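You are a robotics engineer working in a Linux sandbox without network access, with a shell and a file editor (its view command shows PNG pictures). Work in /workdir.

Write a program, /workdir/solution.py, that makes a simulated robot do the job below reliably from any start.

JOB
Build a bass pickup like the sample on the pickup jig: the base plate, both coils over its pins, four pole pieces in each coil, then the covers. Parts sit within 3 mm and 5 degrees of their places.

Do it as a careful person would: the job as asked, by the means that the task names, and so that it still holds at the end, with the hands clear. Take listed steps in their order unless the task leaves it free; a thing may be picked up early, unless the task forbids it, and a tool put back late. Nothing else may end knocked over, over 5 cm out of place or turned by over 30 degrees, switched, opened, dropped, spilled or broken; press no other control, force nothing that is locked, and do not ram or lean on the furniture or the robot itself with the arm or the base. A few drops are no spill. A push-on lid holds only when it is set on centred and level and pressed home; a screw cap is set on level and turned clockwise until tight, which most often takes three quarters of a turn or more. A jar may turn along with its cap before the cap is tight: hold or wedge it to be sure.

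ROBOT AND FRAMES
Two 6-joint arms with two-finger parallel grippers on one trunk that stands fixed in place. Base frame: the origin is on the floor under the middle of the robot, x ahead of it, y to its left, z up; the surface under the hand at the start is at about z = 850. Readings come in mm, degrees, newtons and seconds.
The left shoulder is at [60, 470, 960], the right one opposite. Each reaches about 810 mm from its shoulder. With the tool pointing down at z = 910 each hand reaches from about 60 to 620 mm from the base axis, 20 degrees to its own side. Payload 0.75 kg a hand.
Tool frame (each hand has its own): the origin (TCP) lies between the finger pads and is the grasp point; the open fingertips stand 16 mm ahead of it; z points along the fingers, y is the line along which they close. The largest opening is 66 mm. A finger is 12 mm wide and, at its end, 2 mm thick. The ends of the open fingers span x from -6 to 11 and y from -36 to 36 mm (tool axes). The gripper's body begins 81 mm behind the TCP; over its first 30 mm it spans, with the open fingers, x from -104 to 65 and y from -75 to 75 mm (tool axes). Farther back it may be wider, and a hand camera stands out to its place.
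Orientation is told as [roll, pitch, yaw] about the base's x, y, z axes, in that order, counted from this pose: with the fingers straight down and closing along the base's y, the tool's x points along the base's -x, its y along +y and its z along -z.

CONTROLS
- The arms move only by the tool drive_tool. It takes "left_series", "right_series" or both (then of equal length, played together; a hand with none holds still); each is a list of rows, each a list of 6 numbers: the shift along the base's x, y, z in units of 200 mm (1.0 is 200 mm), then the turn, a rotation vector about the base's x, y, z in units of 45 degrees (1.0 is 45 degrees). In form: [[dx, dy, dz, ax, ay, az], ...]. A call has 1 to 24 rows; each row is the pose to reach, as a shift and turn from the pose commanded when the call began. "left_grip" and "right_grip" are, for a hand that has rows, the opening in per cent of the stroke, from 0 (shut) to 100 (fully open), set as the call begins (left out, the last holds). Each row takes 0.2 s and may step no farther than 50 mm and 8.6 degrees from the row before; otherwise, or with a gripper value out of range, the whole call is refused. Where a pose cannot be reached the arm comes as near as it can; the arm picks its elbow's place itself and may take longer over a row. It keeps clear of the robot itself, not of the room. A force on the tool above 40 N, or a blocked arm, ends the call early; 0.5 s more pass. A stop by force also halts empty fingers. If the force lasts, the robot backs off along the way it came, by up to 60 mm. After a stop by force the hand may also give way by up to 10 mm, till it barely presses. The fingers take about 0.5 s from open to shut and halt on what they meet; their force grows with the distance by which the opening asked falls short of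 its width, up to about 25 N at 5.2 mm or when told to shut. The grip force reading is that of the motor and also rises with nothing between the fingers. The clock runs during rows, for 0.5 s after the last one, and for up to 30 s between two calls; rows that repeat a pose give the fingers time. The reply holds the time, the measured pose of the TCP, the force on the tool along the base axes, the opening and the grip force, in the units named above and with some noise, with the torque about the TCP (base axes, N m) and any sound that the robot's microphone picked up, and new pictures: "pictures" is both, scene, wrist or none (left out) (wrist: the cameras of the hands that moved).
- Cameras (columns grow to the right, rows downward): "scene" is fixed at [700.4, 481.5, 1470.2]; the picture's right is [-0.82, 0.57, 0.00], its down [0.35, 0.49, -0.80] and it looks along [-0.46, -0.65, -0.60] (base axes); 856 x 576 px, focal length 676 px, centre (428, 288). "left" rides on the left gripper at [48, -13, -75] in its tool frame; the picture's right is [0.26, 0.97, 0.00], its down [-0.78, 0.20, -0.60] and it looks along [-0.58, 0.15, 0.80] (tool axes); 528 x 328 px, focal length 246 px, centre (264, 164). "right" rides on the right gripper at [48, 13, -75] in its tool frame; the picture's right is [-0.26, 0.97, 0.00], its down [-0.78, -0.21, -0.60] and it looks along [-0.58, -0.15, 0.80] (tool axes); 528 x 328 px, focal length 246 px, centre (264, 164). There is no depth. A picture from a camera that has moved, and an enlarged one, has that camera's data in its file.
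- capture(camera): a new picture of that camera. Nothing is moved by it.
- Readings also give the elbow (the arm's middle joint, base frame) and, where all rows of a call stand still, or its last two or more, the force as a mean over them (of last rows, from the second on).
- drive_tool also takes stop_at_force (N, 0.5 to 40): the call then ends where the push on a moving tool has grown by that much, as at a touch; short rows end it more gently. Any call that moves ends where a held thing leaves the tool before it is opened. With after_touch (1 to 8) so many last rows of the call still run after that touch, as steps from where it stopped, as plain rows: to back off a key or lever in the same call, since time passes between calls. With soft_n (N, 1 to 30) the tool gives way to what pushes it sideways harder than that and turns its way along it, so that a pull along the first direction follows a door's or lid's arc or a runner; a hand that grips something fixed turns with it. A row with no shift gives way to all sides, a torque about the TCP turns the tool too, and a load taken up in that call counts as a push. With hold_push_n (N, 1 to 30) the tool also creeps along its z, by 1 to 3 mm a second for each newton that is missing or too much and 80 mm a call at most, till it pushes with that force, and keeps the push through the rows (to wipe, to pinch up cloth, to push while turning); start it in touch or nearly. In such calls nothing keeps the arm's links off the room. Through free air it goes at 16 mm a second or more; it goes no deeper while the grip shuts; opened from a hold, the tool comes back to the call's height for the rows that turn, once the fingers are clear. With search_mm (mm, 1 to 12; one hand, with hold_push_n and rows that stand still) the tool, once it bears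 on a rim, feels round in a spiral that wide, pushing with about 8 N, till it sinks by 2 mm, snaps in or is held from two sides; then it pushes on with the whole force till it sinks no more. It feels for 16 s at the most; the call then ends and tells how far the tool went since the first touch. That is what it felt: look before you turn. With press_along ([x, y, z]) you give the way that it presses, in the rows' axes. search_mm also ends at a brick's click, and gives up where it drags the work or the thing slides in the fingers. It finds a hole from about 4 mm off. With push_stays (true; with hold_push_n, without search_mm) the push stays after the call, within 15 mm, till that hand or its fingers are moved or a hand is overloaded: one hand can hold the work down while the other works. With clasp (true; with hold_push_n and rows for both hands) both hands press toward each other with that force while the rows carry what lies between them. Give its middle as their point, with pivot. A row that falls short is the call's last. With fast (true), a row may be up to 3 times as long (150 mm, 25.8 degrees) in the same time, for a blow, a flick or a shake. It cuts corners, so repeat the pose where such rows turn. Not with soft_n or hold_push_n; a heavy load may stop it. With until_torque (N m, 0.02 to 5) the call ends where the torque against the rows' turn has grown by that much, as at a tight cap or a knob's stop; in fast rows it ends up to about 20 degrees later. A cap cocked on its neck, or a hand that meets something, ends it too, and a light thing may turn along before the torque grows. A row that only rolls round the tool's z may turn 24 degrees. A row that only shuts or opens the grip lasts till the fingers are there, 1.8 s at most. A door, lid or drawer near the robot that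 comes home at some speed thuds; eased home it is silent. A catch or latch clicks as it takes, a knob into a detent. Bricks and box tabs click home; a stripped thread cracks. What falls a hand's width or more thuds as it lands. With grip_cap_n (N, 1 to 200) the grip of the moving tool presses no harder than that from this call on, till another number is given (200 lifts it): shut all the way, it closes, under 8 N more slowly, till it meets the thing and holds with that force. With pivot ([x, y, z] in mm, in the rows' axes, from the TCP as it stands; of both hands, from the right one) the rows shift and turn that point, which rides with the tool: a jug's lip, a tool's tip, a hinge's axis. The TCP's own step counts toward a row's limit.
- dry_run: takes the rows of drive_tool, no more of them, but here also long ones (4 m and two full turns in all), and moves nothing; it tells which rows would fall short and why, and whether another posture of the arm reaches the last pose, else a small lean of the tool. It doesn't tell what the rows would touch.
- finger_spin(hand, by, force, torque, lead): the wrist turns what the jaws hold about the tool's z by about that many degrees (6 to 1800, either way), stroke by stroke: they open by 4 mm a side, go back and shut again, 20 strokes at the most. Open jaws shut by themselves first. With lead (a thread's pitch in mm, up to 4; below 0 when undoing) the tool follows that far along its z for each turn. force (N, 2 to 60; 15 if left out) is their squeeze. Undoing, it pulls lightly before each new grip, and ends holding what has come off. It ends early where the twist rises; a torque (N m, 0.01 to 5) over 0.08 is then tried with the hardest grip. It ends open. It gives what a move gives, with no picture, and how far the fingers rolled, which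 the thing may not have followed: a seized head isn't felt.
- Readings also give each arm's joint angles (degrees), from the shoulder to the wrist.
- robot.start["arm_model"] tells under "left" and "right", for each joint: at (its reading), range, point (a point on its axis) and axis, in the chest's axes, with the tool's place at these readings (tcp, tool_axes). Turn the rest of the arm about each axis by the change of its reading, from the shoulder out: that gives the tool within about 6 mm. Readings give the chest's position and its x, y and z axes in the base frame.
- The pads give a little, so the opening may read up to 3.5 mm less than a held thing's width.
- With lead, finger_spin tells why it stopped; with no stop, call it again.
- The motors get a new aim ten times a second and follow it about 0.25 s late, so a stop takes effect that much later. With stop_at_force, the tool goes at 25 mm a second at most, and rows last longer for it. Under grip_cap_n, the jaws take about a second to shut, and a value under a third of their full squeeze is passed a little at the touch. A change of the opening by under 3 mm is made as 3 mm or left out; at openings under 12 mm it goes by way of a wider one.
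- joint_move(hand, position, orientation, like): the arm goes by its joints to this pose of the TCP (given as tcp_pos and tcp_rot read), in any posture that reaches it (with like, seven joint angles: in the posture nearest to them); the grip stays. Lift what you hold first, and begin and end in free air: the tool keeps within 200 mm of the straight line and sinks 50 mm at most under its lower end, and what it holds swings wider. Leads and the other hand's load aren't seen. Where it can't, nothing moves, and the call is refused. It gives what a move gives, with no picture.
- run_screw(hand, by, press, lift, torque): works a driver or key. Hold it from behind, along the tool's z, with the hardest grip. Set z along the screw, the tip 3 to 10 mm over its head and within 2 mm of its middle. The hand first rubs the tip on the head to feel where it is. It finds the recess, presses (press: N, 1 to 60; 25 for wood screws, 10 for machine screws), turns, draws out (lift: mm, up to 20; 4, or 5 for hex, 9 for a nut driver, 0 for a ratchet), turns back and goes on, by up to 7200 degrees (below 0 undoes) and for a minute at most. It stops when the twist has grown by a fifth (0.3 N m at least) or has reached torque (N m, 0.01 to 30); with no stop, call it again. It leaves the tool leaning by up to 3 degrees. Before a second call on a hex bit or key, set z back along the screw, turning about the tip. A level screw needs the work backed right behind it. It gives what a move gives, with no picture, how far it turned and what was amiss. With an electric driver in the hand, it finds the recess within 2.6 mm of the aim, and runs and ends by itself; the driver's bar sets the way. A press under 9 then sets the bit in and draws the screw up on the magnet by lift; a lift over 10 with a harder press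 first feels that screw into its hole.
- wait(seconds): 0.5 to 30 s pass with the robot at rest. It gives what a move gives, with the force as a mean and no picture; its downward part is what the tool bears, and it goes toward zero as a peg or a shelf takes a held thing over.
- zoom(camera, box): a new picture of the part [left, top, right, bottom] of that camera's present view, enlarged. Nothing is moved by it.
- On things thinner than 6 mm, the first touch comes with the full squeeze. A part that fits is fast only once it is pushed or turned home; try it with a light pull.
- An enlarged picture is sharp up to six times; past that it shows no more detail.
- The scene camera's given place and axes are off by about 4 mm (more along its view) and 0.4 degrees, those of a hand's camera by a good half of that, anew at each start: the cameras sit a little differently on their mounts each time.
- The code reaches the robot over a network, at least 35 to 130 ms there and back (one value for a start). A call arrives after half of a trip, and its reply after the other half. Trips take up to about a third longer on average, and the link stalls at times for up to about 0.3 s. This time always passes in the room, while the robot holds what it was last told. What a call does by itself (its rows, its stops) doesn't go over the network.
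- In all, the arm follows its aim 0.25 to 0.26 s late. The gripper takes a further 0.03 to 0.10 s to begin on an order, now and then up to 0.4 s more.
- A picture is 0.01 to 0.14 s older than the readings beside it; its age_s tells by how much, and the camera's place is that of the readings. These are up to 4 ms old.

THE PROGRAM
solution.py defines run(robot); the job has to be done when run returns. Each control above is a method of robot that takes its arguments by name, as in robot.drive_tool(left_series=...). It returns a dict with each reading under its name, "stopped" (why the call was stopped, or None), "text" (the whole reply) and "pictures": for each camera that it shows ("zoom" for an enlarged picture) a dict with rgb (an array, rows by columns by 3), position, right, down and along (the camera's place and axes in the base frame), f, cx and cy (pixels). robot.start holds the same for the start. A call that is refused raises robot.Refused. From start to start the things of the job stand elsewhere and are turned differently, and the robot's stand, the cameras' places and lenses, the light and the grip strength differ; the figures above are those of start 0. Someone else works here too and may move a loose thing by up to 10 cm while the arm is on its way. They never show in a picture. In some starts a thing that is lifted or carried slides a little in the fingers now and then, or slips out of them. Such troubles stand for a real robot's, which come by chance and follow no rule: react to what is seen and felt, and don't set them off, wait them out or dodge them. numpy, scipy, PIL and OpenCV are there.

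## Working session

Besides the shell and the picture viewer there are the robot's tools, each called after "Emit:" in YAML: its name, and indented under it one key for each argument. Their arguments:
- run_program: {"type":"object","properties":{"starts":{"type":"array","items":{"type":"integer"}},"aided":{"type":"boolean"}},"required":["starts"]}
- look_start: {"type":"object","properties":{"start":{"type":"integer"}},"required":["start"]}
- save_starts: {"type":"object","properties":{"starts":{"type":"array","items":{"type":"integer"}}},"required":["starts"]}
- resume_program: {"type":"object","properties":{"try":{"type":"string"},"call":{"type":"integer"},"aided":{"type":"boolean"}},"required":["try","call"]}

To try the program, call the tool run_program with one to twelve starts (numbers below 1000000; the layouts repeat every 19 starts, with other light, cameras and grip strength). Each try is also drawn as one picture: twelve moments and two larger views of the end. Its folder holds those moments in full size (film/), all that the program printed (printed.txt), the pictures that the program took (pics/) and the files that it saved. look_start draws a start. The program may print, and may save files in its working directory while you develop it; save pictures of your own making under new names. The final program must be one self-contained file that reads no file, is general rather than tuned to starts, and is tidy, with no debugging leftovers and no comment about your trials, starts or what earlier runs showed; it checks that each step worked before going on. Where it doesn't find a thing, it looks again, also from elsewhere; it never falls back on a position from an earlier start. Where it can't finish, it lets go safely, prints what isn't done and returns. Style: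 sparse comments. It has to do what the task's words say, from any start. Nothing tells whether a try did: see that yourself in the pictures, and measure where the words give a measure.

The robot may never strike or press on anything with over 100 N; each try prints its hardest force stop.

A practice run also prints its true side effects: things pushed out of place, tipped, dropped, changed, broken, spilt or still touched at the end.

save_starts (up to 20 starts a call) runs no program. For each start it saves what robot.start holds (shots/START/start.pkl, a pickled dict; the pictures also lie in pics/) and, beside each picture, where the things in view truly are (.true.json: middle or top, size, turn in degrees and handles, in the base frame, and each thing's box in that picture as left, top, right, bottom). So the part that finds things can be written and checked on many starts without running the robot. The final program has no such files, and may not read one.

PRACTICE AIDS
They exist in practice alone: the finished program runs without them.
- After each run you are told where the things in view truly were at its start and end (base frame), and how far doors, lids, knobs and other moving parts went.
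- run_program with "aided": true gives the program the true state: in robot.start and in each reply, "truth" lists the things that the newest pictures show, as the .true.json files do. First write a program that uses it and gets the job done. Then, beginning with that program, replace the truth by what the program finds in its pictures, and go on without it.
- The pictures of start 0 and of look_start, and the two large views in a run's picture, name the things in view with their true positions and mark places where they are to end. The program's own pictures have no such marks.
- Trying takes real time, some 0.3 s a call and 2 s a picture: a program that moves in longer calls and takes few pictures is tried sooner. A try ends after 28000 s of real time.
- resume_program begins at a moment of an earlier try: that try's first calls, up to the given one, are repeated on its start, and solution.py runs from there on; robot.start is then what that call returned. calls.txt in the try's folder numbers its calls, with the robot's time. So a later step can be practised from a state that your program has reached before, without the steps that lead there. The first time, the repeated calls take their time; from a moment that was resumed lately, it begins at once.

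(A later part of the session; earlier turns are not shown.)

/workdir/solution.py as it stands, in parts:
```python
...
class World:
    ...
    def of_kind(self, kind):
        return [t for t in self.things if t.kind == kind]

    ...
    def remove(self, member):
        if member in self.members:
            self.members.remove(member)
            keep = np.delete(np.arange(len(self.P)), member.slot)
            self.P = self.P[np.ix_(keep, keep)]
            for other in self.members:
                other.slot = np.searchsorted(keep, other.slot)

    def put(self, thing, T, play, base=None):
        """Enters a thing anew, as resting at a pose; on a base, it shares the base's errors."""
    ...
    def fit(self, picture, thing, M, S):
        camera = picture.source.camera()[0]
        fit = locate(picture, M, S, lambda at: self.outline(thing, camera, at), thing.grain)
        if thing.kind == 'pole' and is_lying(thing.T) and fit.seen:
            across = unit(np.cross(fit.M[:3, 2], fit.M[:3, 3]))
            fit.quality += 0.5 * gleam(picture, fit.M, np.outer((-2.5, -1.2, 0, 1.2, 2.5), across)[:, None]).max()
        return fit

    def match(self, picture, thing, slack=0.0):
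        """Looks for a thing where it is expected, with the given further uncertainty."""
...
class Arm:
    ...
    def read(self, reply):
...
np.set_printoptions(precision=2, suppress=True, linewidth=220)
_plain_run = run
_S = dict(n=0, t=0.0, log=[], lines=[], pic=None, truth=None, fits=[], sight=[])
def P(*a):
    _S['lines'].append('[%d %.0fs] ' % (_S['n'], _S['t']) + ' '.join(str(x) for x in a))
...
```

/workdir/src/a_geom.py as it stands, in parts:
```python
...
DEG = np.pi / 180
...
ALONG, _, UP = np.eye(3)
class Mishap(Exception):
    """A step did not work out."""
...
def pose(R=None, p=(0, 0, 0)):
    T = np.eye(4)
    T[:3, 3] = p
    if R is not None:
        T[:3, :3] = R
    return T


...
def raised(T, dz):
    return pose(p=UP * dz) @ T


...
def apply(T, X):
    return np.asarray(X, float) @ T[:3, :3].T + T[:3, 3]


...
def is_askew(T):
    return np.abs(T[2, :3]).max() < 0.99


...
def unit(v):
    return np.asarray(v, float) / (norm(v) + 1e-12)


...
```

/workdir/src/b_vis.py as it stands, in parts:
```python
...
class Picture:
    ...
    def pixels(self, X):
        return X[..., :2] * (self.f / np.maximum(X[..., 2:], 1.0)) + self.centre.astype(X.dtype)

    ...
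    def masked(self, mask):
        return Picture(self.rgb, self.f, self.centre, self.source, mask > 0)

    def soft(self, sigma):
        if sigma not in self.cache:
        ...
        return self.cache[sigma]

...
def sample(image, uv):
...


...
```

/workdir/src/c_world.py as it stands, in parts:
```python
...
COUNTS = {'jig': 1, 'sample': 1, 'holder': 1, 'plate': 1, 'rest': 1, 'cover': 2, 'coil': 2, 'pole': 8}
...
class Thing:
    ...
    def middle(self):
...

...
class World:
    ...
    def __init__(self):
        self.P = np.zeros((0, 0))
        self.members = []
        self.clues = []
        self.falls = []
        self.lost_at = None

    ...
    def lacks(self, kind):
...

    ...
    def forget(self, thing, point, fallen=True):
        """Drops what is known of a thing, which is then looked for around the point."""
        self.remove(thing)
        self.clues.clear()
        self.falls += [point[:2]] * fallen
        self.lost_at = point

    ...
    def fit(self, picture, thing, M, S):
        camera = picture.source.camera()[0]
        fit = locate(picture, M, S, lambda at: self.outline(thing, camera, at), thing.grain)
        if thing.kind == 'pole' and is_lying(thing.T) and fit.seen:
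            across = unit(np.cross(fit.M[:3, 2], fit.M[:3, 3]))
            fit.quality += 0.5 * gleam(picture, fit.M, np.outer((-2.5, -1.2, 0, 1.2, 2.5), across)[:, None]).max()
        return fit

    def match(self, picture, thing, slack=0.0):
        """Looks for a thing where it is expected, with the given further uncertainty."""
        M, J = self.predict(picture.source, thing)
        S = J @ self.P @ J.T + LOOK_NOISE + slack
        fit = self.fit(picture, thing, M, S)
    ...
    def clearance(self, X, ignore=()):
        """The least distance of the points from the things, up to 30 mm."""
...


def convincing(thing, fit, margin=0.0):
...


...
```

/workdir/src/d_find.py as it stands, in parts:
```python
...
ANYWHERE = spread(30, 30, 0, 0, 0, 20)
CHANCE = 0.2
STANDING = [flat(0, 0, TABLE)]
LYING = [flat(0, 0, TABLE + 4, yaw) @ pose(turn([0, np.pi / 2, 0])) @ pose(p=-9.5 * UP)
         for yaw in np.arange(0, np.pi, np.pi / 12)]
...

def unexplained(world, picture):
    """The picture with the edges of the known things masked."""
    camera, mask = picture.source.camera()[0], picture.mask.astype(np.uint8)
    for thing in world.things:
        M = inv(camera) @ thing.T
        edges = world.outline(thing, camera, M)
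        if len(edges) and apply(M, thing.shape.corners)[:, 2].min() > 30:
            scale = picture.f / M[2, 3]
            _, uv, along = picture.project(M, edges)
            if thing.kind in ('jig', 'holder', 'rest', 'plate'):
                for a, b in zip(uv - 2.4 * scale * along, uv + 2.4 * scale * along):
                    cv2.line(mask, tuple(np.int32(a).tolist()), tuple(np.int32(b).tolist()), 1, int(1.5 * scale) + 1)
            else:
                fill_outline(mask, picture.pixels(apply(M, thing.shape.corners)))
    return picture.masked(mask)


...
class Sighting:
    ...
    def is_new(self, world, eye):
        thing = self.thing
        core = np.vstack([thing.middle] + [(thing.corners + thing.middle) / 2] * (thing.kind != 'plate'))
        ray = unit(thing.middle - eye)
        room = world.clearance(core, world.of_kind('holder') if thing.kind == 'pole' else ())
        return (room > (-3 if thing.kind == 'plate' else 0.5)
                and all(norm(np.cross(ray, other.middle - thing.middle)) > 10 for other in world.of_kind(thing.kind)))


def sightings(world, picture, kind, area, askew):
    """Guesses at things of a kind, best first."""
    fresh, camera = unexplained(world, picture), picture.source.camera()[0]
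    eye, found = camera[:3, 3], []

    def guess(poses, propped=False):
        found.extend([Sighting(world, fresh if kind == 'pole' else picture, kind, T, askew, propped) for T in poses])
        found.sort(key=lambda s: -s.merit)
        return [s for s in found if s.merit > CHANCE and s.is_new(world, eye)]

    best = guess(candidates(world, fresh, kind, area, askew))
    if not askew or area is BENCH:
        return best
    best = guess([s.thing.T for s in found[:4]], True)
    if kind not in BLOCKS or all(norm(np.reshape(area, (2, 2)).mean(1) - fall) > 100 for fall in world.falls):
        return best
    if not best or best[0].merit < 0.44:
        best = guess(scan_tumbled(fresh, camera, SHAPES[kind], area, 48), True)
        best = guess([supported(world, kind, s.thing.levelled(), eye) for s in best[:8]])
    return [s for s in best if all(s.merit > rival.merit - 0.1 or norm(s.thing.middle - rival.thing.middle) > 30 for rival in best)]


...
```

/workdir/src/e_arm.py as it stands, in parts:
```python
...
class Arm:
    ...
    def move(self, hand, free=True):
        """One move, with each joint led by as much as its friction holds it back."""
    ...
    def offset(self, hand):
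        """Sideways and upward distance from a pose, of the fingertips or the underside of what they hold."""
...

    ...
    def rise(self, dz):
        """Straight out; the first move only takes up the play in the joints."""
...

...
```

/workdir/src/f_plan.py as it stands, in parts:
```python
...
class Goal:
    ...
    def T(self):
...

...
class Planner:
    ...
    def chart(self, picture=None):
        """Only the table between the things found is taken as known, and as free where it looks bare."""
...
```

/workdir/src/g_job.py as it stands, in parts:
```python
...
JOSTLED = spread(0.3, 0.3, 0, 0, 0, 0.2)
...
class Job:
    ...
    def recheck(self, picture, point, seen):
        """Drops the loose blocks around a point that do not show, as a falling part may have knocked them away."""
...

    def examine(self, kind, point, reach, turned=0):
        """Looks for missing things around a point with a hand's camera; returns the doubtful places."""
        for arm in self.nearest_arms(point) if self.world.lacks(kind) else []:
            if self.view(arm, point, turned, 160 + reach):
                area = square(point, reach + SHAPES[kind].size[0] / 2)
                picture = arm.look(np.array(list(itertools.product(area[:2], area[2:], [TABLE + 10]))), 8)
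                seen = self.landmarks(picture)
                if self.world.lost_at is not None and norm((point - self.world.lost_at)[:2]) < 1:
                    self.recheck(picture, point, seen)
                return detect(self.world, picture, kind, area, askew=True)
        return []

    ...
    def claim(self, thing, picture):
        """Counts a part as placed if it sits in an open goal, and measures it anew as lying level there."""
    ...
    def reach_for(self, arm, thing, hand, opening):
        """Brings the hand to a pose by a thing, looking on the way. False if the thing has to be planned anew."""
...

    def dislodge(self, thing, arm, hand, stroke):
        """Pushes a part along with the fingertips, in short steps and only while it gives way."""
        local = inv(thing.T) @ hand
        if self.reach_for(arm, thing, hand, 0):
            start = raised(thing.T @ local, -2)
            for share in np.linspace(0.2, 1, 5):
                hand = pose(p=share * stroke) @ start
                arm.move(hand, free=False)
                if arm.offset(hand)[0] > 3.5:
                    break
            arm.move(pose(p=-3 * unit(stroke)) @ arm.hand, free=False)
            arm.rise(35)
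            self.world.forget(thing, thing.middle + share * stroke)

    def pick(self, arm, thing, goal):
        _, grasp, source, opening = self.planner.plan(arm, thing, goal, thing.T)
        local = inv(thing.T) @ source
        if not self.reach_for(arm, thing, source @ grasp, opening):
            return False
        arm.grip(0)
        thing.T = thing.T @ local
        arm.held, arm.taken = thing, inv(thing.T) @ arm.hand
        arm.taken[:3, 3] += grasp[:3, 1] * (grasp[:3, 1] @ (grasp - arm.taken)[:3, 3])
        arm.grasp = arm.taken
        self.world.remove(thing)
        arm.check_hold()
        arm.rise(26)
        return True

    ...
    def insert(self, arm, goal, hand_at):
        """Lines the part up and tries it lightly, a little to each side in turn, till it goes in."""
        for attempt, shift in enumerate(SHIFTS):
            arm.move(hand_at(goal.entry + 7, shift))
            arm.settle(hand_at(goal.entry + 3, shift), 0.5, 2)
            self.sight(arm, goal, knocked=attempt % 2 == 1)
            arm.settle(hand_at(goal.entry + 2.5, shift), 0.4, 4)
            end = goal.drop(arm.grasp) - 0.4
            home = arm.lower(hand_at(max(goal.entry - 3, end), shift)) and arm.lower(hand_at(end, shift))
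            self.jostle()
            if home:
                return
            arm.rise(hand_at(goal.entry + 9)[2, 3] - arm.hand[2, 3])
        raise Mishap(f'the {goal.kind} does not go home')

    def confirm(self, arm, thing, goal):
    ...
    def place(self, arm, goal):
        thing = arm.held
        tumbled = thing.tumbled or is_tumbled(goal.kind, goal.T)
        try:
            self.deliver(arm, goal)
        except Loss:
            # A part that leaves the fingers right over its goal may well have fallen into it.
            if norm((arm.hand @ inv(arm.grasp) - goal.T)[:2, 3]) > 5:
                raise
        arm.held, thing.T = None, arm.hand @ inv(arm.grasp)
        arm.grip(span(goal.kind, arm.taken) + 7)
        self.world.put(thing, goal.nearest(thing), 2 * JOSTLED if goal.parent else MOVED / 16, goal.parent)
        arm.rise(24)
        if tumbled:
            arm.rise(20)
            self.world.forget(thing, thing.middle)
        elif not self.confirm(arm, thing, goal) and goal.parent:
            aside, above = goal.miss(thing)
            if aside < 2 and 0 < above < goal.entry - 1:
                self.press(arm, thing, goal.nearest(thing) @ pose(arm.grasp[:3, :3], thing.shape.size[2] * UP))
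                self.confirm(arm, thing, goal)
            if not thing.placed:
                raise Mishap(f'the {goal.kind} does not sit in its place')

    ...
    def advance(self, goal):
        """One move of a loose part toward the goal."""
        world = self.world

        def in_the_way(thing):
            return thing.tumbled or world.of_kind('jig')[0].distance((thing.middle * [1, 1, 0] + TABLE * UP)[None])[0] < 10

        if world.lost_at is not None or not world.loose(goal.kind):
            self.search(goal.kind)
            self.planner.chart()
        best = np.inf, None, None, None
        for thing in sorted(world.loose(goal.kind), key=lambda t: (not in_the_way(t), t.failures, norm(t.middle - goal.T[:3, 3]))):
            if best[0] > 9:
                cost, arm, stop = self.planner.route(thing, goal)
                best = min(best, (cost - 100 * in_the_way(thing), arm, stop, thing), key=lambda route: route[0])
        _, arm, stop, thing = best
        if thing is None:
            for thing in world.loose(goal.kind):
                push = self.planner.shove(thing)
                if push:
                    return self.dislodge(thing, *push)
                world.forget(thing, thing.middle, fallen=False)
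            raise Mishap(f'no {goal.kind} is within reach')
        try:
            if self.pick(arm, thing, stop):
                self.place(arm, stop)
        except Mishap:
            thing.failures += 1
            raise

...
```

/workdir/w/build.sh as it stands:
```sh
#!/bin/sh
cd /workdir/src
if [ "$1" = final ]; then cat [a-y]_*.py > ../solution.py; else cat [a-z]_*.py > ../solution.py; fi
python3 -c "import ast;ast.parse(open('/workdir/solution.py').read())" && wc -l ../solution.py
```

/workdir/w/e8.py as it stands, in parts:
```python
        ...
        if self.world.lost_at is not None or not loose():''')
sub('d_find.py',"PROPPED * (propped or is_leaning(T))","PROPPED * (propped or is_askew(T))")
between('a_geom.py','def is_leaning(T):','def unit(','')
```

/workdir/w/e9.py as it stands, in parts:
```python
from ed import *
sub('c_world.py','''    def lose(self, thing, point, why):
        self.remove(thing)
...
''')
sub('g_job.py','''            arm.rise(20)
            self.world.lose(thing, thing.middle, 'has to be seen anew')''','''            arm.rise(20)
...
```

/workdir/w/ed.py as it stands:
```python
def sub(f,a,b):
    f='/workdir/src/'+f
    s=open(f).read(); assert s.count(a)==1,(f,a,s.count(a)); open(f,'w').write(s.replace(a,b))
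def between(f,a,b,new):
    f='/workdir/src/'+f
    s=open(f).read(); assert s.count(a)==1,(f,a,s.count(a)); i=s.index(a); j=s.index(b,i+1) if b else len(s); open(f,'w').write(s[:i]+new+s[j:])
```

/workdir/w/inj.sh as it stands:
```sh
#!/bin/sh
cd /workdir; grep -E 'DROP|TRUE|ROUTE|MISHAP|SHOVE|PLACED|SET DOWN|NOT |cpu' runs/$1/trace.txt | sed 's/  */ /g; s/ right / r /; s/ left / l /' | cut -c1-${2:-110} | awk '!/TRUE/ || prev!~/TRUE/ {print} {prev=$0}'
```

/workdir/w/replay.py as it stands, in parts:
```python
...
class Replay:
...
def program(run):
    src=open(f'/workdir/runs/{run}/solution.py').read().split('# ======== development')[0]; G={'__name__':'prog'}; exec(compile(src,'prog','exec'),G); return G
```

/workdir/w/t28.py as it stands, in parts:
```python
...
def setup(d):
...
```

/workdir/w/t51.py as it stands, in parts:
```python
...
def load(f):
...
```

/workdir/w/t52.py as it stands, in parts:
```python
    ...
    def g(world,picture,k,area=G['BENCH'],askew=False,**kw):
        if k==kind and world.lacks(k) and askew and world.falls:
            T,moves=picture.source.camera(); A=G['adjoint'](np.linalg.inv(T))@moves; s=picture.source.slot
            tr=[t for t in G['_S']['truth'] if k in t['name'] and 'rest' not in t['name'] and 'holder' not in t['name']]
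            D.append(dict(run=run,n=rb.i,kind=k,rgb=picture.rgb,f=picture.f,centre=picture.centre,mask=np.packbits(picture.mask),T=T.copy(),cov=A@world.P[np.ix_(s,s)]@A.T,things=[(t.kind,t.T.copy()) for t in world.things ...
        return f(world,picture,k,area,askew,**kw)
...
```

```bash
cd /workdir; w/inj.sh 018_start68 112 | awk -F'[][ ]' '$2>=339' | head -22; awk -F'[][ ]' '$2>=164 && $2<=186' runs/018_start67/trace.txt | grep -vE 'match (jig|plate|holder)' | cut -c1-135 | head -30
```

```text
[339 374s] DROP cover path [ 368. -139. 925.]
[340 376s] MISHAP the cover is not in the fingers
[345 381s] TRUE [486.0, -218.0, 866.0] yaw -100.0 tilt 37
[367 466s] ROUTE cover [231.5 118. 861.4] yaw -90.5 tilt 107.5 cost 11.9 r spot [ 348. -211.9 884. ] yaw 0.0 til
[373 497s] MISHAP the cover is not where it was
[378 504s] TRUE [486.0, -218.0, 866.0] yaw -100.0 tilt 37
[408 590s] ROUTE cover [229.9 123.2 857.9] yaw -90.7 tilt 107.5 cost 11.9 r spot [ 348. -211.9 884. ] yaw 0.0 ti
[414 628s] MISHAP the cover is not where it was
[419 635s] TRUE [486.0, -218.0, 866.0] yaw -100.0 tilt 37
[475 794s] ROUTE cover [229.1 150.3 864.4] yaw -87.2 tilt 103.6 cost 12.4 l spot [244. 44.1 884. ] yaw 0.0 tilt 
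[480 829s] NOT PICKED
[480 829s] ROUTE cover [230.5 150.9 859.4] yaw -87.3 tilt 105.4 cost 13.4 l spot [244. 44.1 884. ] yaw 0.0 tilt 
[486 836s] MISHAP the cover is not where it was
[495 846s] TRUE [486.0, -218.0, 866.0] yaw -100.0 tilt 37
[546 943s] ROUTE cover [213.6 103.4 857.2] yaw 89.9 tilt 75.9 cost 11.7 r spot [ 348. -211.9 884. ] yaw 0.0 tilt
[557 976s] MISHAP the cover is not where it was
[566 987s] TRUE [486.0, -218.0, 866.0] yaw -100.0 tilt 37
[631 1132s] ROUTE cover [229.4 105.2 860.5] yaw -90.3 tilt 105.0 cost 11.8 r spot [ 348. -211.9 884. ] yaw 0.0 t
[642 1166s] MISHAP the cover is not where it was
[651 1177s] TRUE [486.0, -218.0, 866.0] yaw -100.0 tilt 37
[712 1306s] ROUTE cover [229.9 99. 861.2] yaw -90.3 tilt 103.5 cost 12.1 r spot [ 356.1 -220. 884. ] yaw 0.0 til
[718 1336s] NOT PICKED
[164 223s]    match coil q 0.68 n 115 chi 1 [-0.1  0.  -0.1] [0. 0. 0.]
[164 223s]   detect coil *(274,-159,6 t0)0.42 (274,-159,7 t0)0.42 (274,-159,7 t0)0.42 (274,-159,7 t0)0.42 hints 0
[164 223s]   TRUE [278.0, -161.0, 857.0] yaw -90.0 tilt 0
[164 223s]   TRUE [278.0, -161.0, 857.0] yaw -90.0 tilt 0
[164 223s]   TRUE [278.0, -161.0, 857.0] yaw -90.0 tilt 0
[164 223s]   TRUE [352.0, -170.0, 881.0] yaw -90.0 tilt 0
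[164 223s]   TRUE [278.0, -161.0, 857.0] yaw -90.0 tilt 0
[164 223s] ROUTE coil [ 274.5 -159.4  850. ] yaw 89.9 tilt 0.0 cost inf
[164 223s] SHOVE coil [ 274.5 -159.4  850. ] yaw 89.9 tilt 0.0 right [ 296.7 -159.3  864.3] yaw 0.1 tilt 180.0 [-9.   -0.02  0.  ]
[165 255s]       move r [ 296.7 -159.3  919. ] miss [-0.2  0.7 -0.1] off 0.8 F [-3.2, -2.9, -0.8] w 66.1
[167 256s]    match coil q 0.71 n 146 chi 2 [ 0.  -0.4 -0.4] [-0.2  0.1 -0.1]
[168 258s]     grip r 0 -> 0.0
[169 259s]       move r [ 296.7 -159.2  875.9] miss [0.4 0.2 0.4] off 0.5 F [0.6, 0.2, 2.4] w 0.0
[170 260s]       move r [ 296.7 -159.2  865.9] miss [0.4 0.3 0.4] off 0.5 F [-0.2, 0.7, 2.7] w 0.0
[171 260s]       move r [ 296.7 -159.2  864.2] miss [-0.2 -0.1 -0.1] off 0.2 F [0.8, 1.7, 4.0] w 0.0
[172 261s]       move r [ 294.9 -159.2  862.2] miss [ 1.7 -0.   1.9] off 1.7 F [1.7, 1.1, 13.1] w 0.0
[173 262s]       move r [ 293.1 -159.2  862.2] miss [ 3.4 -0.1  2. ] off 3.4 F [4.6, 3.9, 5.6] w 0.0
[174 263s]       move r [ 291.3 -159.3  862.2] miss [ 5.2 -0.2  2. ] off 5.2 F [4.3, 3.0, 9.8] w 0.0
[175 264s]       move r [ 299.5 -159.4  864.2] miss [-1.4 -0.1 -0. ] off 1.4 F [-2.9, -4.1, -0.8] w 0.0
[176 264s]       move r [ 298.1 -159.5  864.8] miss [ 0.2 -0.8 -0.1] off 0.8 F [0.1, 0.0, -4.6] w 0.0
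[177 265s]       move r [ 298.1 -159.5  876.2] miss [0.4 0.3 0.3] off 0.5 F [-0.5, -0.6, -3.7] w 0.0
[178 266s]       move r [ 298.1 -159.5  899.2] miss [-0.1 -0.1  0.3] off 0.2 F [-0.1, -0.8, -3.5] w 0.0
[178 266s] SEARCH coil [ 269.17 -159.29  856.93]
[178 266s] EXAMINE coil [ 269. -159.  860.] 50 -60
[179 267s]       move r [ 298.  -159.6  918. ] miss [ 0.1 -0.3 -0.1] off 0.3 F [-0.6, 0.3, -4.1] w 0.0
[180 270s]       move r [ 248.4 -150.5  967. ] miss [-0.4 -0.5  1.2] off 0.7 F [0.3, 0.4, -2.6] w 0.0
[181 271s]     grip r 66.0 -> 65.5
[183 272s]    match coil q 0.65 n 142 chi 0 [-0.1  0.  -0.1] [0. 0. 0.]
[183 272s]   detect coil (274,-159,7 t0)0.40 (274,-159,7 t0)0.40 (274,-159,7 t0)0.40 (274,-159,7 t0)0.40 hints 1
[183 272s]   TRUE [278.0, -161.0, 857.0] yaw -90.0 tilt 0
```

```bash
cd /workdir; f(){ awk -F'[][ ]' -v a=$2 -v b=$3 '$2>=a && $2<=b' runs/018_start$1/trace.txt | grep -E 'SHOVE|move' | sed 's/  */ /g' | cut -c1-112; }; f 54 170 182 | sed -n '1p;6,12p'; f 55 169 182 | sed -n '1p;6,12p'; f 63 172 186 | sed -n '1p;6,12p'; f 62 176 190 | sed -n '1p;6,13p';  grep -E 'detect cover' runs/018_start63/trace.txt | awk -F'[][ ]' '($2>=690 && $2<=696)||($2>=774 && $2<=780)||($2>=1289 && $2<=1292)' | cut -c1-150
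```

```text
[170 198s] SHOVE coil [ 386.6 -243.3 849.8] yaw 91.6 tilt 0.0 right [ 403.4 -243.4 864.1] yaw 89.8 tilt 172.0 [-
[179 230s] move r [ 402.7 -243.4 869.8] miss [-0.5 0.1 -1.3] off 0.5 F [2.7, 2.2, -2.6] w 0.0
[180 231s] move r [ 403.5 -243.4 864. ] miss [0.2 0.1 0.7] off 0.3 F [0.3, -0.1, 2.5] w 0.0
[181 232s] move r [ 401.1 -243.4 862. ] miss [ 2.7 -0.6 1.4] off 2.8 F [2.0, -0.4, 4.9] w 0.0
[182 233s] move r [ 398.7 -243.4 862. ] miss [ 4. -0.5 1.6] off 4.1 F [5.1, 1.5, -1.7] w 0.0
[169 192s] SHOVE coil [ 446.9 -177.9 849.8] yaw 90.5 tilt 0.0 right [ 430.9 -177.9 864.1] yaw -90.0 tilt 180.0 [
[178 220s] move r [ 430.9 -177.9 864.1] miss [ 0.7 0.4 -0.3] off 0.8 F [-2.6, -2.5, 2.2] w 0.0
[179 220s] move r [ 430.9 -177.9 864.1] miss [0.5 0.2 0.6] off 0.6 F [0.1, 0.0, -2.1] w 0.0
[180 221s] move r [ 433.3 -177.9 862.1] miss [0.3 1.5 1.9] off 1.5 F [-7.7, -5.4, 2.7] w 0.0
[181 222s] move r [ 435.7 -177.9 862.1] miss [-2. 1.6 1.9] off 2.6 F [-5.5, -3.7, 2.3] w 0.0
[182 223s] move r [ 438.1 -177.9 862.1] miss [-1.8 1.7 1.4] off 2.4 F [-6.3, -3.3, 2.1] w 0.0
[172 197s] SHOVE coil [ 490.3 -138.3 849.7] yaw 90.2 tilt 0.0 right [ 468.2 -138.5 864. ] yaw -179.6 tilt 180.0 
[181 222s] move r [ 468.2 -138.4 864. ] miss [-0.3 -0.1 -0.2] off 0.3 F [-5.8, -4.3, 5.1] w 0.0
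[182 223s] move r [ 470.6 -138.4 862. ] miss [-1.1 1.1 1.8] off 1.6 F [-6.7, -5.9, 1.6] w 0.0
[183 224s] move r [ 473. -138.4 862. ] miss [-1.4 2.2 1.7] off 2.7 F [-7.8, -5.7, 3.4] w 0.0
[184 224s] move r [ 475.4 -138.4 862. ] miss [-2.4 1.9 1.7] off 3.0 F [-8.6, -5.6, 2.7] w 0.0
[185 225s] move r [ 477.8 -138.4 862. ] miss [-3. 2.8 1.6] off 4.1 F [-9.7, -6.2, 3.9] w 0.0
[186 226s] move r [ 471.8 -135.6 863.7] miss [0.8 0. 0.1] off 0.8 F [8.4, 5.8, -1.1] w 0.0
[176 207s] SHOVE coil [ 393.2 -204.2 849.9] yaw 87.2 tilt 0.0 right [ 375.9 -204.2 864.2] yaw -89.9 tilt 180.0 [
[185 241s] move r [ 375.9 -204.2 864.2] miss [-0.3 0.5 0.2] off 0.7 F [5.2, 4.3, -2.0] w 0.0
[186 242s] move r [ 375.9 -204.2 864.2] miss [0.1 0.3 0.1] off 0.3 F [2.8, 2.6, 0.4] w 0.0
[187 242s] move r [ 378.3 -204.2 862.2] miss [-1.8 0.6 1.8] off 1.8 F [-7.6, -5.1, 4.0] w 0.0
[188 243s] move r [ 380.7 -204.2 862.2] miss [-2.7 1.3 1.9] off 3.0 F [-6.8, -5.2, 4.7] w 0.0
[189 244s] move r [ 383.1 -204.2 862.2] miss [-1.5 2.6 1.9] off 3.0 F [-5.3, -2.8, 3.5] w 0.0
[190 245s] move r [ 385.5 -204.2 862.2] miss [-1.4 2.9 1.9] off 3.2 F [-5.0, -3.3, 2.9] w 0.0
[690 1079s]   detect cover (355,-11,34 t90)0.44 (355,-11,34 t90)0.44 (355,-11,34 t90)0.44 (355,-11,34 t90)0.44 hints 8
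[693 1103s]   detect cover (355,-11,34 t90)0.46 (355,-11,34 t90)0.46 (355,-11,34 t90)0.46 (355,-11,34 t90)0.43 hints 7
[696 1129s]   detect cover *(355,-11,33 t89)0.77 (355,-11,34 t89)0.77 (355,-11,34 t90)0.77 (355,-11,34 t90)0.77 hints 0
[774 1296s]   detect cover (357,-12,36 t91)0.45 (357,-12,36 t91)0.45 (357,-12,36 t91)0.45 (358,-12,34 t90)0.44 hints 5
[777 1325s]   detect cover (359,-12,34 t90)0.43 (359,-12,34 t89)0.43 (359,-12,34 t89)0.43 (359,-12,34 t90)0.43 hints 4
[780 1351s]   detect cover *(359,-12,34 t90)0.79 (358,-12,34 t90)0.79 (358,-12,34 t90)0.75 (358,-12,34 t90)0.75 hints 0
[1289 2527s]   detect cover (318,-11,45 t96)0.43 (358,-10,34 t90)0.43 (358,-10,34 t90)0.43 (358,-10,34 t89)0.43 hints 8
[1292 2551s]   detect cover *(358,-10,34 t89)0.70 (324,-37,12 t104)0.53 (324,-11,13 t104)0.51 (325,8,12 t109)0.41 hints 0
```

```bash
cd /workdir/w; export OMP_NUM_THREADS=1 OPENBLAS_NUM_THREADS=1; sed -i 's/things=\[(t.kind,t.T.copy()) for t in world.things\],area=area,falls/things=[(t.kind,t.T.copy()) for t in world.things],placed=[t.placed for t in world.things],area=area,falls/' t52.py
(python3 t52.py cover 781 018_start63 > o1.txt 2>&1 &) ; python3 t52.py pole 373 018_start58 2>&1 | grep -v Trying;  python3 t52.py cover 368 018_start68 2>&1 | grep -v Trying; cat o1.txt | grep -v Trying; sed -n 175,275p ../src/b_vis.py | grep -n -A32 'def gleam'
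```

```text
018_start58 4
018_start68 4
62:def gleam(picture, M, moves):
63-    """For each shift of a lying pole piece, how much lighter its back is than all around it."""
64-    eye = inv(M)[:3, 3]
65-    spots = [(0, 3.5), (0, 9.5), (0, 15.5), (0, -4.5), (0, 23.5), (-7, 6), (-7, 13), (7, 6), (7, 13)]
66-    X = apply(M, [aside * unit([-eye[1], eye[0], 0]) + along * UP for aside, along in spots]).astype(np.float32)
67-    light = sample(picture.whiteness(1.3 * picture.f / M[2, 3]), picture.pixels(X + moves))
68-    back, around = light[:, :3].min(1), light[:, 3:].max(1)
69-    return np.clip((back - around) / (back + 20), 0, 1) * (light > 0).all(1)
70-
71-
72-def rod_outline(picture, M, moves):
73-    """For each shift of a pole piece, how well both its flanks and its ends show."""
74-    edges = SHAPES['pole'].in_view(inv(M)[:3, 3])
75-    flank = np.abs(edges[:, 5]) > 0.9
76-    X, _, along = picture.project(M, edges)
77-    flanks, ends = (np.maximum(0, picture.agreement(picture.pixels(X[part].astype(np.float32) + moves),
78-                                                    along[part], 0.5 * picture.f / M[2, 3]))
79-                    for part in (np.flatnonzero(flank)[1::3], np.flatnonzero(~flank)[::2]))
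80-    return np.sqrt(flanks) * ends
81-
82-
83-def scan_rods(picture, camera, stances, rate, area, count):
84-    """The best rated poses of a pole piece in any of the stances, which are poses above the base's origin."""
85-    grid = ground_grid(area, 0.0, 1.0)
86-    best, best_stance = np.full(grid.shape[:2], -9, np.float32), np.zeros(grid.shape[:2], int)
87-    for row, column in itertools.product(range(0, grid.shape[0], 60), range(0, grid.shape[1], 60)):
88-        window = np.s_[row:row + 60, column:column + 60]
89-        shifts = grid[window].reshape(-1, 3)
90-        moves = ((shifts - shifts.mean(0)) @ camera[:3, :3]).astype(np.float32)[:, None]
91-        X = apply(inv(camera), shifts + (TABLE + 8) * UP)
92-        if X[:, 2].min() < 40 or not picture.shows(picture.pixels(X)).any():
93-            continue
94-        close = picture.around(picture.pixels(X), 24 * picture.f / X[:, 2].min())
```

```bash
cd /workdir/w; export OMP_NUM_THREADS=1 OPENBLAS_NUM_THREADS=1; cp -r ../src ../src_018; python3 - <<'EOF'
from ed import *
between('g_job.py',"    def dislodge(self","    def pick(",'''    def dislodge(self, thing, arm, hand, stroke):
        """Pushes a part along with the fingertips, in short steps and only while it gives way."""
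        local = inv(thing.T) @ hand
        if self.reach_for(arm, thing, hand, 0):
            hand = thing.T @ local
            arm.move(raised(hand, -1.5), free=False)
            start = raised(hand, arm.hand[2, 3] - hand[2, 3] - 0.2)
            for share in np.linspace(0.25, 1.25, 5):
                hand = pose(p=share * stroke) @ start
                arm.move(hand, free=False)
                if arm.offset(hand)[0] > 6 or (arm.hand - start)[:3, 3] @ unit(stroke) > norm(stroke) - 1:
                    break
            arm.move(pose(p=-3 * unit(stroke)) @ arm.hand, free=False)
            arm.rise(35)
            self.world.forget(thing, thing.middle + stroke * 0.7)

''')
sub('c_world.py',"        self.falls = []\n","        self.falls = {kind: [] for kind in COUNTS}\n")
sub('c_world.py',"self.falls += [point[:2]] * fallen","self.falls[thing.kind] += [point[:2]] * fallen")
sub('d_find.py',"> 100 for fall in world.falls):","> 150 for fall in world.falls[kind]):")
sub('d_find.py',"""        return (room > (-3 if thing.kind == 'plate' else 0.5)
""","""        floats = thing.tumbled and is_askew(thing.T) and world.clearance(thing.body) > 6
        return (room > (-3 if thing.kind == 'plate' else 0.5) and not floats
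""")
sub('d_find.py',"CHANCE = 0.2\n","CHANCE = 0.2\nClue = collections.namedtuple('Clue', 'thing T ray merit')\n")
sub('g_job.py',"""            self.world.forget(thing, thing.middle)
        elif not self.confirm""","""            self.world.forget(thing, thing.middle)
            self.world.clues.append(Clue(thing, thing.T, np.zeros(3), 1.5 * CHANCE))
        elif not self.confirm""")
sub('d_find.py',"""    for thing in world.things:
        M = inv(camera) @ thing.T
""","""    for thing in [t for t in world.things if not (t.placed and t.kind == 'coil' and kind == 'pole')]:
        M = inv(camera) @ thing.T
""")
sub('d_find.py','''def unexplained(world, picture):
    """The picture with the edges of the known things masked."""''','''def unexplained(world, picture, kind):
    """The picture with the known things masked, save the coils on which a pole piece may have landed."""''')
sub('d_find.py',"unexplained(world, picture), picture","unexplained(world, picture, kind), picture")
EOF
head -22 ../src/a_geom.py; cat o1.txt; pgrep -af t52
cat > t55.py <<'EOF'
from t28 import *
import collections
def mk(d):
    w,p=setup(d); k=d['kind']; w.falls[k]=d['falls'][-1:]
    for t,pl in zip(w.things,d['placed']): t.placed=pl
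    return w,p,k
if __name__=='__main__':
  for d in pickle.load(open(sys.argv[1],'rb')):
    w,p,k=mk(d); t0=time.time(); S=sightings(w,p,k,d['area'],True)
    print(d['n'],' '.join('[%d %d %d t%.0f m%.2f]'%(*s.thing.middle,np.arccos(s.T[2,2])/DEG,s.merit) for s in S[:5]),'%.0fs'%(time.time()-t0))
EOF
```

```text
"""Builds a bass pickup on its jig: base plate, two coils, eight pole pieces, two covers.

Known shapes are fitted to the edges in the pictures. One Kalman filter holds the poses of the
things together with the errors of the arms and cameras, so each look also calibrates the robot.
Lengths are in mm and angles in radians.
"""
import functools
import itertools

import cv2
import numpy as np
from numpy.linalg import inv, norm
from scipy import fft
from scipy.spatial import ConvexHull
from scipy.spatial.transform import Rotation

DEG = np.pi / 180
TABLE = 850.0
ALONG, _, UP = np.eye(3)


class Mishap(Exception):
```

```bash
cd /workdir/w; export OMP_NUM_THREADS=1 OPENBLAS_NUM_THREADS=1; python3 - <<'EOF'
from ed import *
sub('a_geom.py',"import functools\n","import collections\nimport functools\n")
EOF
python3 t55.py fallen_pole_018_start58.pkl; python3 t55.py fallen_cover_018_start68.pkl; cat o1.txt | grep -v Trying
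```

```text
332 [437 -250 859 t0 m0.38] [437 -250 859 t10 m0.35] 1s
335 [437 -250 859 t0 m0.49] [437 -250 859 t15 m0.31] 1s
369 [416 -190 891 t90 m0.73] [416 -190 891 t91 m0.63] [409 -157 891 t90 m0.25] [396 -229 867 t90 m0.24] 1s
372  1s
346 [331 -149 874 t92 m0.22] [331 -149 874 t92 m0.21] [340 -112 885 t106 m0.20] 24s
349  21s
362  1s
365  1s
```

```bash
cd /workdir/w; export OMP_NUM_THREADS=1 OPENBLAS_NUM_THREADS=1; cat > t56.py <<'EOF'
from replay import *
import copy
for run in sys.argv[1:]:
    G={'__name__':'prog'}; exec(compile(open(f'/workdir/runs/{run}/solution.py').read(),'prog','exec'),G); G['_S']['draw']=False
    Job=G['Job']; f=Job.landmarks; Q={True:[],False:[]}
    def g(job,picture,skip=()):
        r=f(job,picture,skip); w=job.world
        if not picture.source.held and not any(x.kind=='cover' for x in job.goals):
          for goal in job.goals:
            if goal.kind=='pole' and not (goal.part is None and any(np.linalg.norm((t.T-goal.T)[:2,3])<4 for t in w.of_kind('pole'))):
                t=G['Thing']('pole',goal.T); P=w.P.copy()
                if goal.part: w.members.remove(goal.part)
                w.put(t,goal.T,2*G['JOSTLED'],goal.parent); fit=w.match(picture,t); w.remove(t); w.P=P
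                if goal.part: w.members.append(goal.part)
                if fit.seen>=20: Q[goal.part is not None].append(fit.quality)
        return r
    Job.landmarks=g
    rb=Replay(run)
    try: G['_plain_run'](G['_Spy'](rb))
    except End: pass
    print(run,'full',len(Q[True]),np.percentile(Q[True],[0,10,50]).round(2),'empty',len(Q[False]),np.percentile(Q[False],[50,90,100]).round(2),flush=True)
EOF
timeout 570 python3 t56.py 014_start20 014_start38 2>&1 | grep -v Trying; cat o1.txt | grep -v Trying
```

```text
014_start20 full 12 [0.46 0.51 0.58] empty 12 [0.26 0.3  0.32]
014_start38 full 11 [0.48 0.49 0.55] empty 12 [0.34 0.37 0.38]
018_start63 12
```

```bash
cd /workdir/w; export OMP_NUM_THREADS=1 OPENBLAS_NUM_THREADS=1; python3 - <<'EOF'
s=open('t56.py').read()
s=s.replace("if fit.seen>=20: Q[goal.part is not None].append(fit.quality)","""if fit.seen>=20:
                    side=(np.linalg.inv(t.T)@goal.parent.T)[:3,1]
                    c=G['sample'](picture.soft(1.5),picture.pixels(G['apply'](fit.M,[[0,0,19],side*8+[0,0,14],-side*8+[0,0,14]]))[None])[0]
                    Q[goal.part is not None].append((fit.quality,c[0].min()/(c[0].max()+5),(c[0].min()+10)/(c[1:].min(1).min()+10)))""")
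s=s.replace("np.percentile(Q[True],[0,10,50]).round(2)","np.percentile(Q[True],[0,50],axis=0).round(2).T.tolist()").replace("np.percentile(Q[False],[50,90,100]).round(2)","np.percentile(Q[False],[50,100],axis=0).round(2).T.tolist()")
open('t56.py','w').write(s)
EOF
timeout 570 python3 t56.py 014_start20 014_start38 014_start21 014_start24 2>&1 | grep -v Trying &
cat > t57.py <<'EOF'
from t55 import *
for d in pickle.load(open('fallen_cover_018_start63.pkl','rb')):
    if d['n'] in (690,774):
        w,p,k=mk(d); S=sightings(w,p,k,d['area'],True)
        print(d['n'],' '.join('[%d %d %d z %s m%.2f]'%(*s.thing.middle,s.T[:2,2].round(1),s.merit) for s in S[:12] if s.thing.middle[2]>878))
EOF
python3 t57.py; ls ../runs | grep 014; wait
```

```text
690 [355 -11 884 z [0.7 0.7] m0.44] [355 -11 884 z [0.7 0.7] m0.44] [355 -11 884 z [0.7 0.7] m0.44] [355 -11 884 z [-0.7 -0.7] m0.44] [355 -11 884 z [-0.7 -0.7] m0.44] [318 -13 896 z [1. 0.] m0.42] [355 -11 885 z [-0.7 -0.7] m0.40] [355 -11 885 z [0.7 0.7] m0.40] [355 -11 885 z [0.7 0.7] m0.40] [355 -11 885 z [-0.7 -0.7] m0.40]
774 [357 -12 886 z [-0.7 -0.7] m0.45] [357 -12 886 z [-0.7 -0.7] m0.45] [357 -12 886 z [-0.7 -0.7] m0.45] [358 -12 884 z [-0.7 -0.7] m0.44] [358 -12 884 z [-0.7 -0.7] m0.44] [358 -12 884 z [-0.7 -0.7] m0.44] [358 -12 884 z [0.7 0.7] m0.40] [358 -12 884 z [0.7 0.7] m0.40] [358 -12 884 z [0.7 0.7] m0.40] [358 -12 884 z [0.7 0.7] m0.37] [320 -3 890 z [-1. -0.] m0.36] [320 -2 890 z [1. 0.] m0.36]
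014_start20
014_start23
014_start24
014_start27
014_start31
014_start35
014_start37
014_start38
014_start39
014_start40
014_start41
014_start43
014_start20 full 12 [[0.46, 0.58], [0.68, 0.92], [1.1, 3.61]] empty 12 [[0.26, 0.32], [0.01, 0.11], [0.47, 0.7]]
014_start38 full 11 [[0.48, 0.55], [0.78, 0.79], [2.48, 4.2]] empty 12 [[0.34, 0.38], [0.01, 0.7], [0.28, 2.73]]
Traceback (most recent call last):
  File "/workdir/w/t56.py", line 4, in <module>
    G={'__name__':'prog'}; exec(compile(open(f'/workdir/runs/{run}/solution.py').read(),'prog','exec'),G); G['_S']['draw']=False
                                        ~~~~^^^^^^^^^^^^^^^^^^^^^^^^^^^^^^^^^^^^
FileNotFoundError: [Errno 2] No such file or directory: '/workdir/runs/014_start21/solution.py'
```

```bash
cd /workdir/w; export OMP_NUM_THREADS=1 OPENBLAS_NUM_THREADS=1; python3 - <<'EOF'
from ed import *
sub('c_world.py',"""1.2, 2.5), across)[:, None]).max()
""","""1.2, 2.5), across)[:, None]).max()
        elif thing.kind == 'pole' and fit.seen:
            # An empty bore has much the same outline, but not the grey of steel.
            end = picture.pixels(apply(fit.M, [UP * 19 * (thing.T[2, 2] > 0)]))
            colour = sample(picture.soft(1.5), end[None])
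            fit.quality *= 1 if colour.min() >= 0.35 * colour.max() else 0.5
""")
sub('g_job.py',"""    def examine(self, kind,""",'''    def check_bores(self, picture):
        """Counts a missing pole piece as placed if it shows in an open bore, into which it may have fallen."""
        world = self.world
        for goal in self.goals:
            if goal.kind == 'pole' and goal.part is None and world.lacks('pole'):
                thing = Thing('pole', goal.T)
                known = world.clearance(thing.middle[None], [goal.parent]) < 0
                world.put(thing, goal.T, 2 * JOSTLED, goal.parent)
                if known or not (convincing(thing, world.match(picture, thing), 0.2) and self.claim(thing, picture)):
                    world.remove(thing)

    def examine(self, kind,''')
sub('g_job.py',"""                    self.recheck(picture, point, seen)
""","""                    self.recheck(picture, point, seen)
                self.check_bores(picture)
""")
sub('g_job.py',"""        raise Mishap(f'the {goal.kind} does not go home')
""","""        self.world.lost_at = goal.T[:3, 3]
        raise Mishap(f'the {goal.kind} does not go home')
""")
EOF
grep -n "def apply" -A3 ../src/a_geom.py; cat smoke.py | head -30; grep -n "lost_at" ../src/*.py | cut -c1-150
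```

```text
58:def apply(T, X):
59-    return np.asarray(X, float) @ T[:3, :3].T + T[:3, 3]
60-
61-
from replay import *
os.makedirs('/tmp/smoke',exist_ok=True); os.chdir('/tmp/smoke')
G={'__name__':'prog'}; exec(compile(open('/workdir/solution.py').read(),'prog','exec'),G); G['_S']['draw']=False
rb=Replay(sys.argv[1])
try: G['run'](rb)
except End: print('ended at',rb.i)
for l in G['_S']['lines']:
    if any(k in l for k in sys.argv[2].split('|')): print(l[:170])
../src/c_world.py:64:        self.lost_at = None
../src/c_world.py:114:        self.lost_at = point
../src/g_job.py:101:                if self.world.lost_at is not None and norm((point - self.world.lost_at)[:2]) < 1:
../src/g_job.py:111:                      if world.lost_at is None else world.lost_at)[:2], TABLE + 10]
../src/g_job.py:125:        if world.lost_at is not None:
../src/g_job.py:135:            if world.lost_at is None or norm(point - near) < 100 or not world.loose(kind):
../src/g_job.py:137:        world.lost_at = None
../src/g_job.py:253:        self.world.lost_at = goal.T[:3, 3]
../src/g_job.py:364:        if world.lost_at is not None or not world.loose(goal.kind):
../src/z_dbg.py:79:_wrap(Job, 'search', before=lambda j, k: j.world.lacks(k) and P('SEARCH', k, j.world.lost_at))
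```

```bash
cd /workdir/w; export OMP_NUM_THREADS=1 OPENBLAS_NUM_THREADS=1; python3 - <<'EOF'
from ed import *
sub('g_job.py',"""            self.planner.chart()
        best = np.inf, None, None, None
""","""            self.planner.chart()
        if goal.part:
            return
        best = np.inf, None, None, None
""")
sub('g_job.py',"                    return self.dislodge(thing, *push)\n","                    self.dislodge(thing, *push)\n                    return\n")
EOF
./build.sh; timeout 500 python3 smoke.py 014_start24 'Traceback|PLACED|MISHAP|REVIEW|cpu|known sample' | tail -22
```

```text
2006 ../solution.py
[48 72s] known sample [ 461.9 -199.9  850.2] yaw -89.7 tilt 0.3
[92 118s] PLACED plate [ 0.35 -0.03]
[138 160s] PLACED coil [ 0.28 -0.15]
[177 197s] PLACED coil [ 0.47 -0.22]
[242 262s] PLACED pole [0.27 0.02]
[277 297s] PLACED pole [0.25 0.02]
[313 331s] PLACED pole [0.18 0.02]
[347 366s] PLACED pole [0.06 0.03]
[379 400s] PLACED pole [0.28 0.02]
[414 434s] PLACED pole [0.08 0.02]
[479 508s] PLACED pole [0.23 0.03]
[548 583s] PLACED pole [0.06 0.03]
[593 623s] PLACED cover [0.1  0.05]
[635 662s] PLACED cover [0.14 0.07]
[640 667s] REVIEW [array([ 0.8, -0.3]), array([ 1.4, -0.3]), array([ 1.1, -0.1]), array([0.5, 0. ]), array([0.8, 0. ]), array([0.5, 0. ]), array([0.5, 0. ]), array([1., 0
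[641 669s] cpu 66
```

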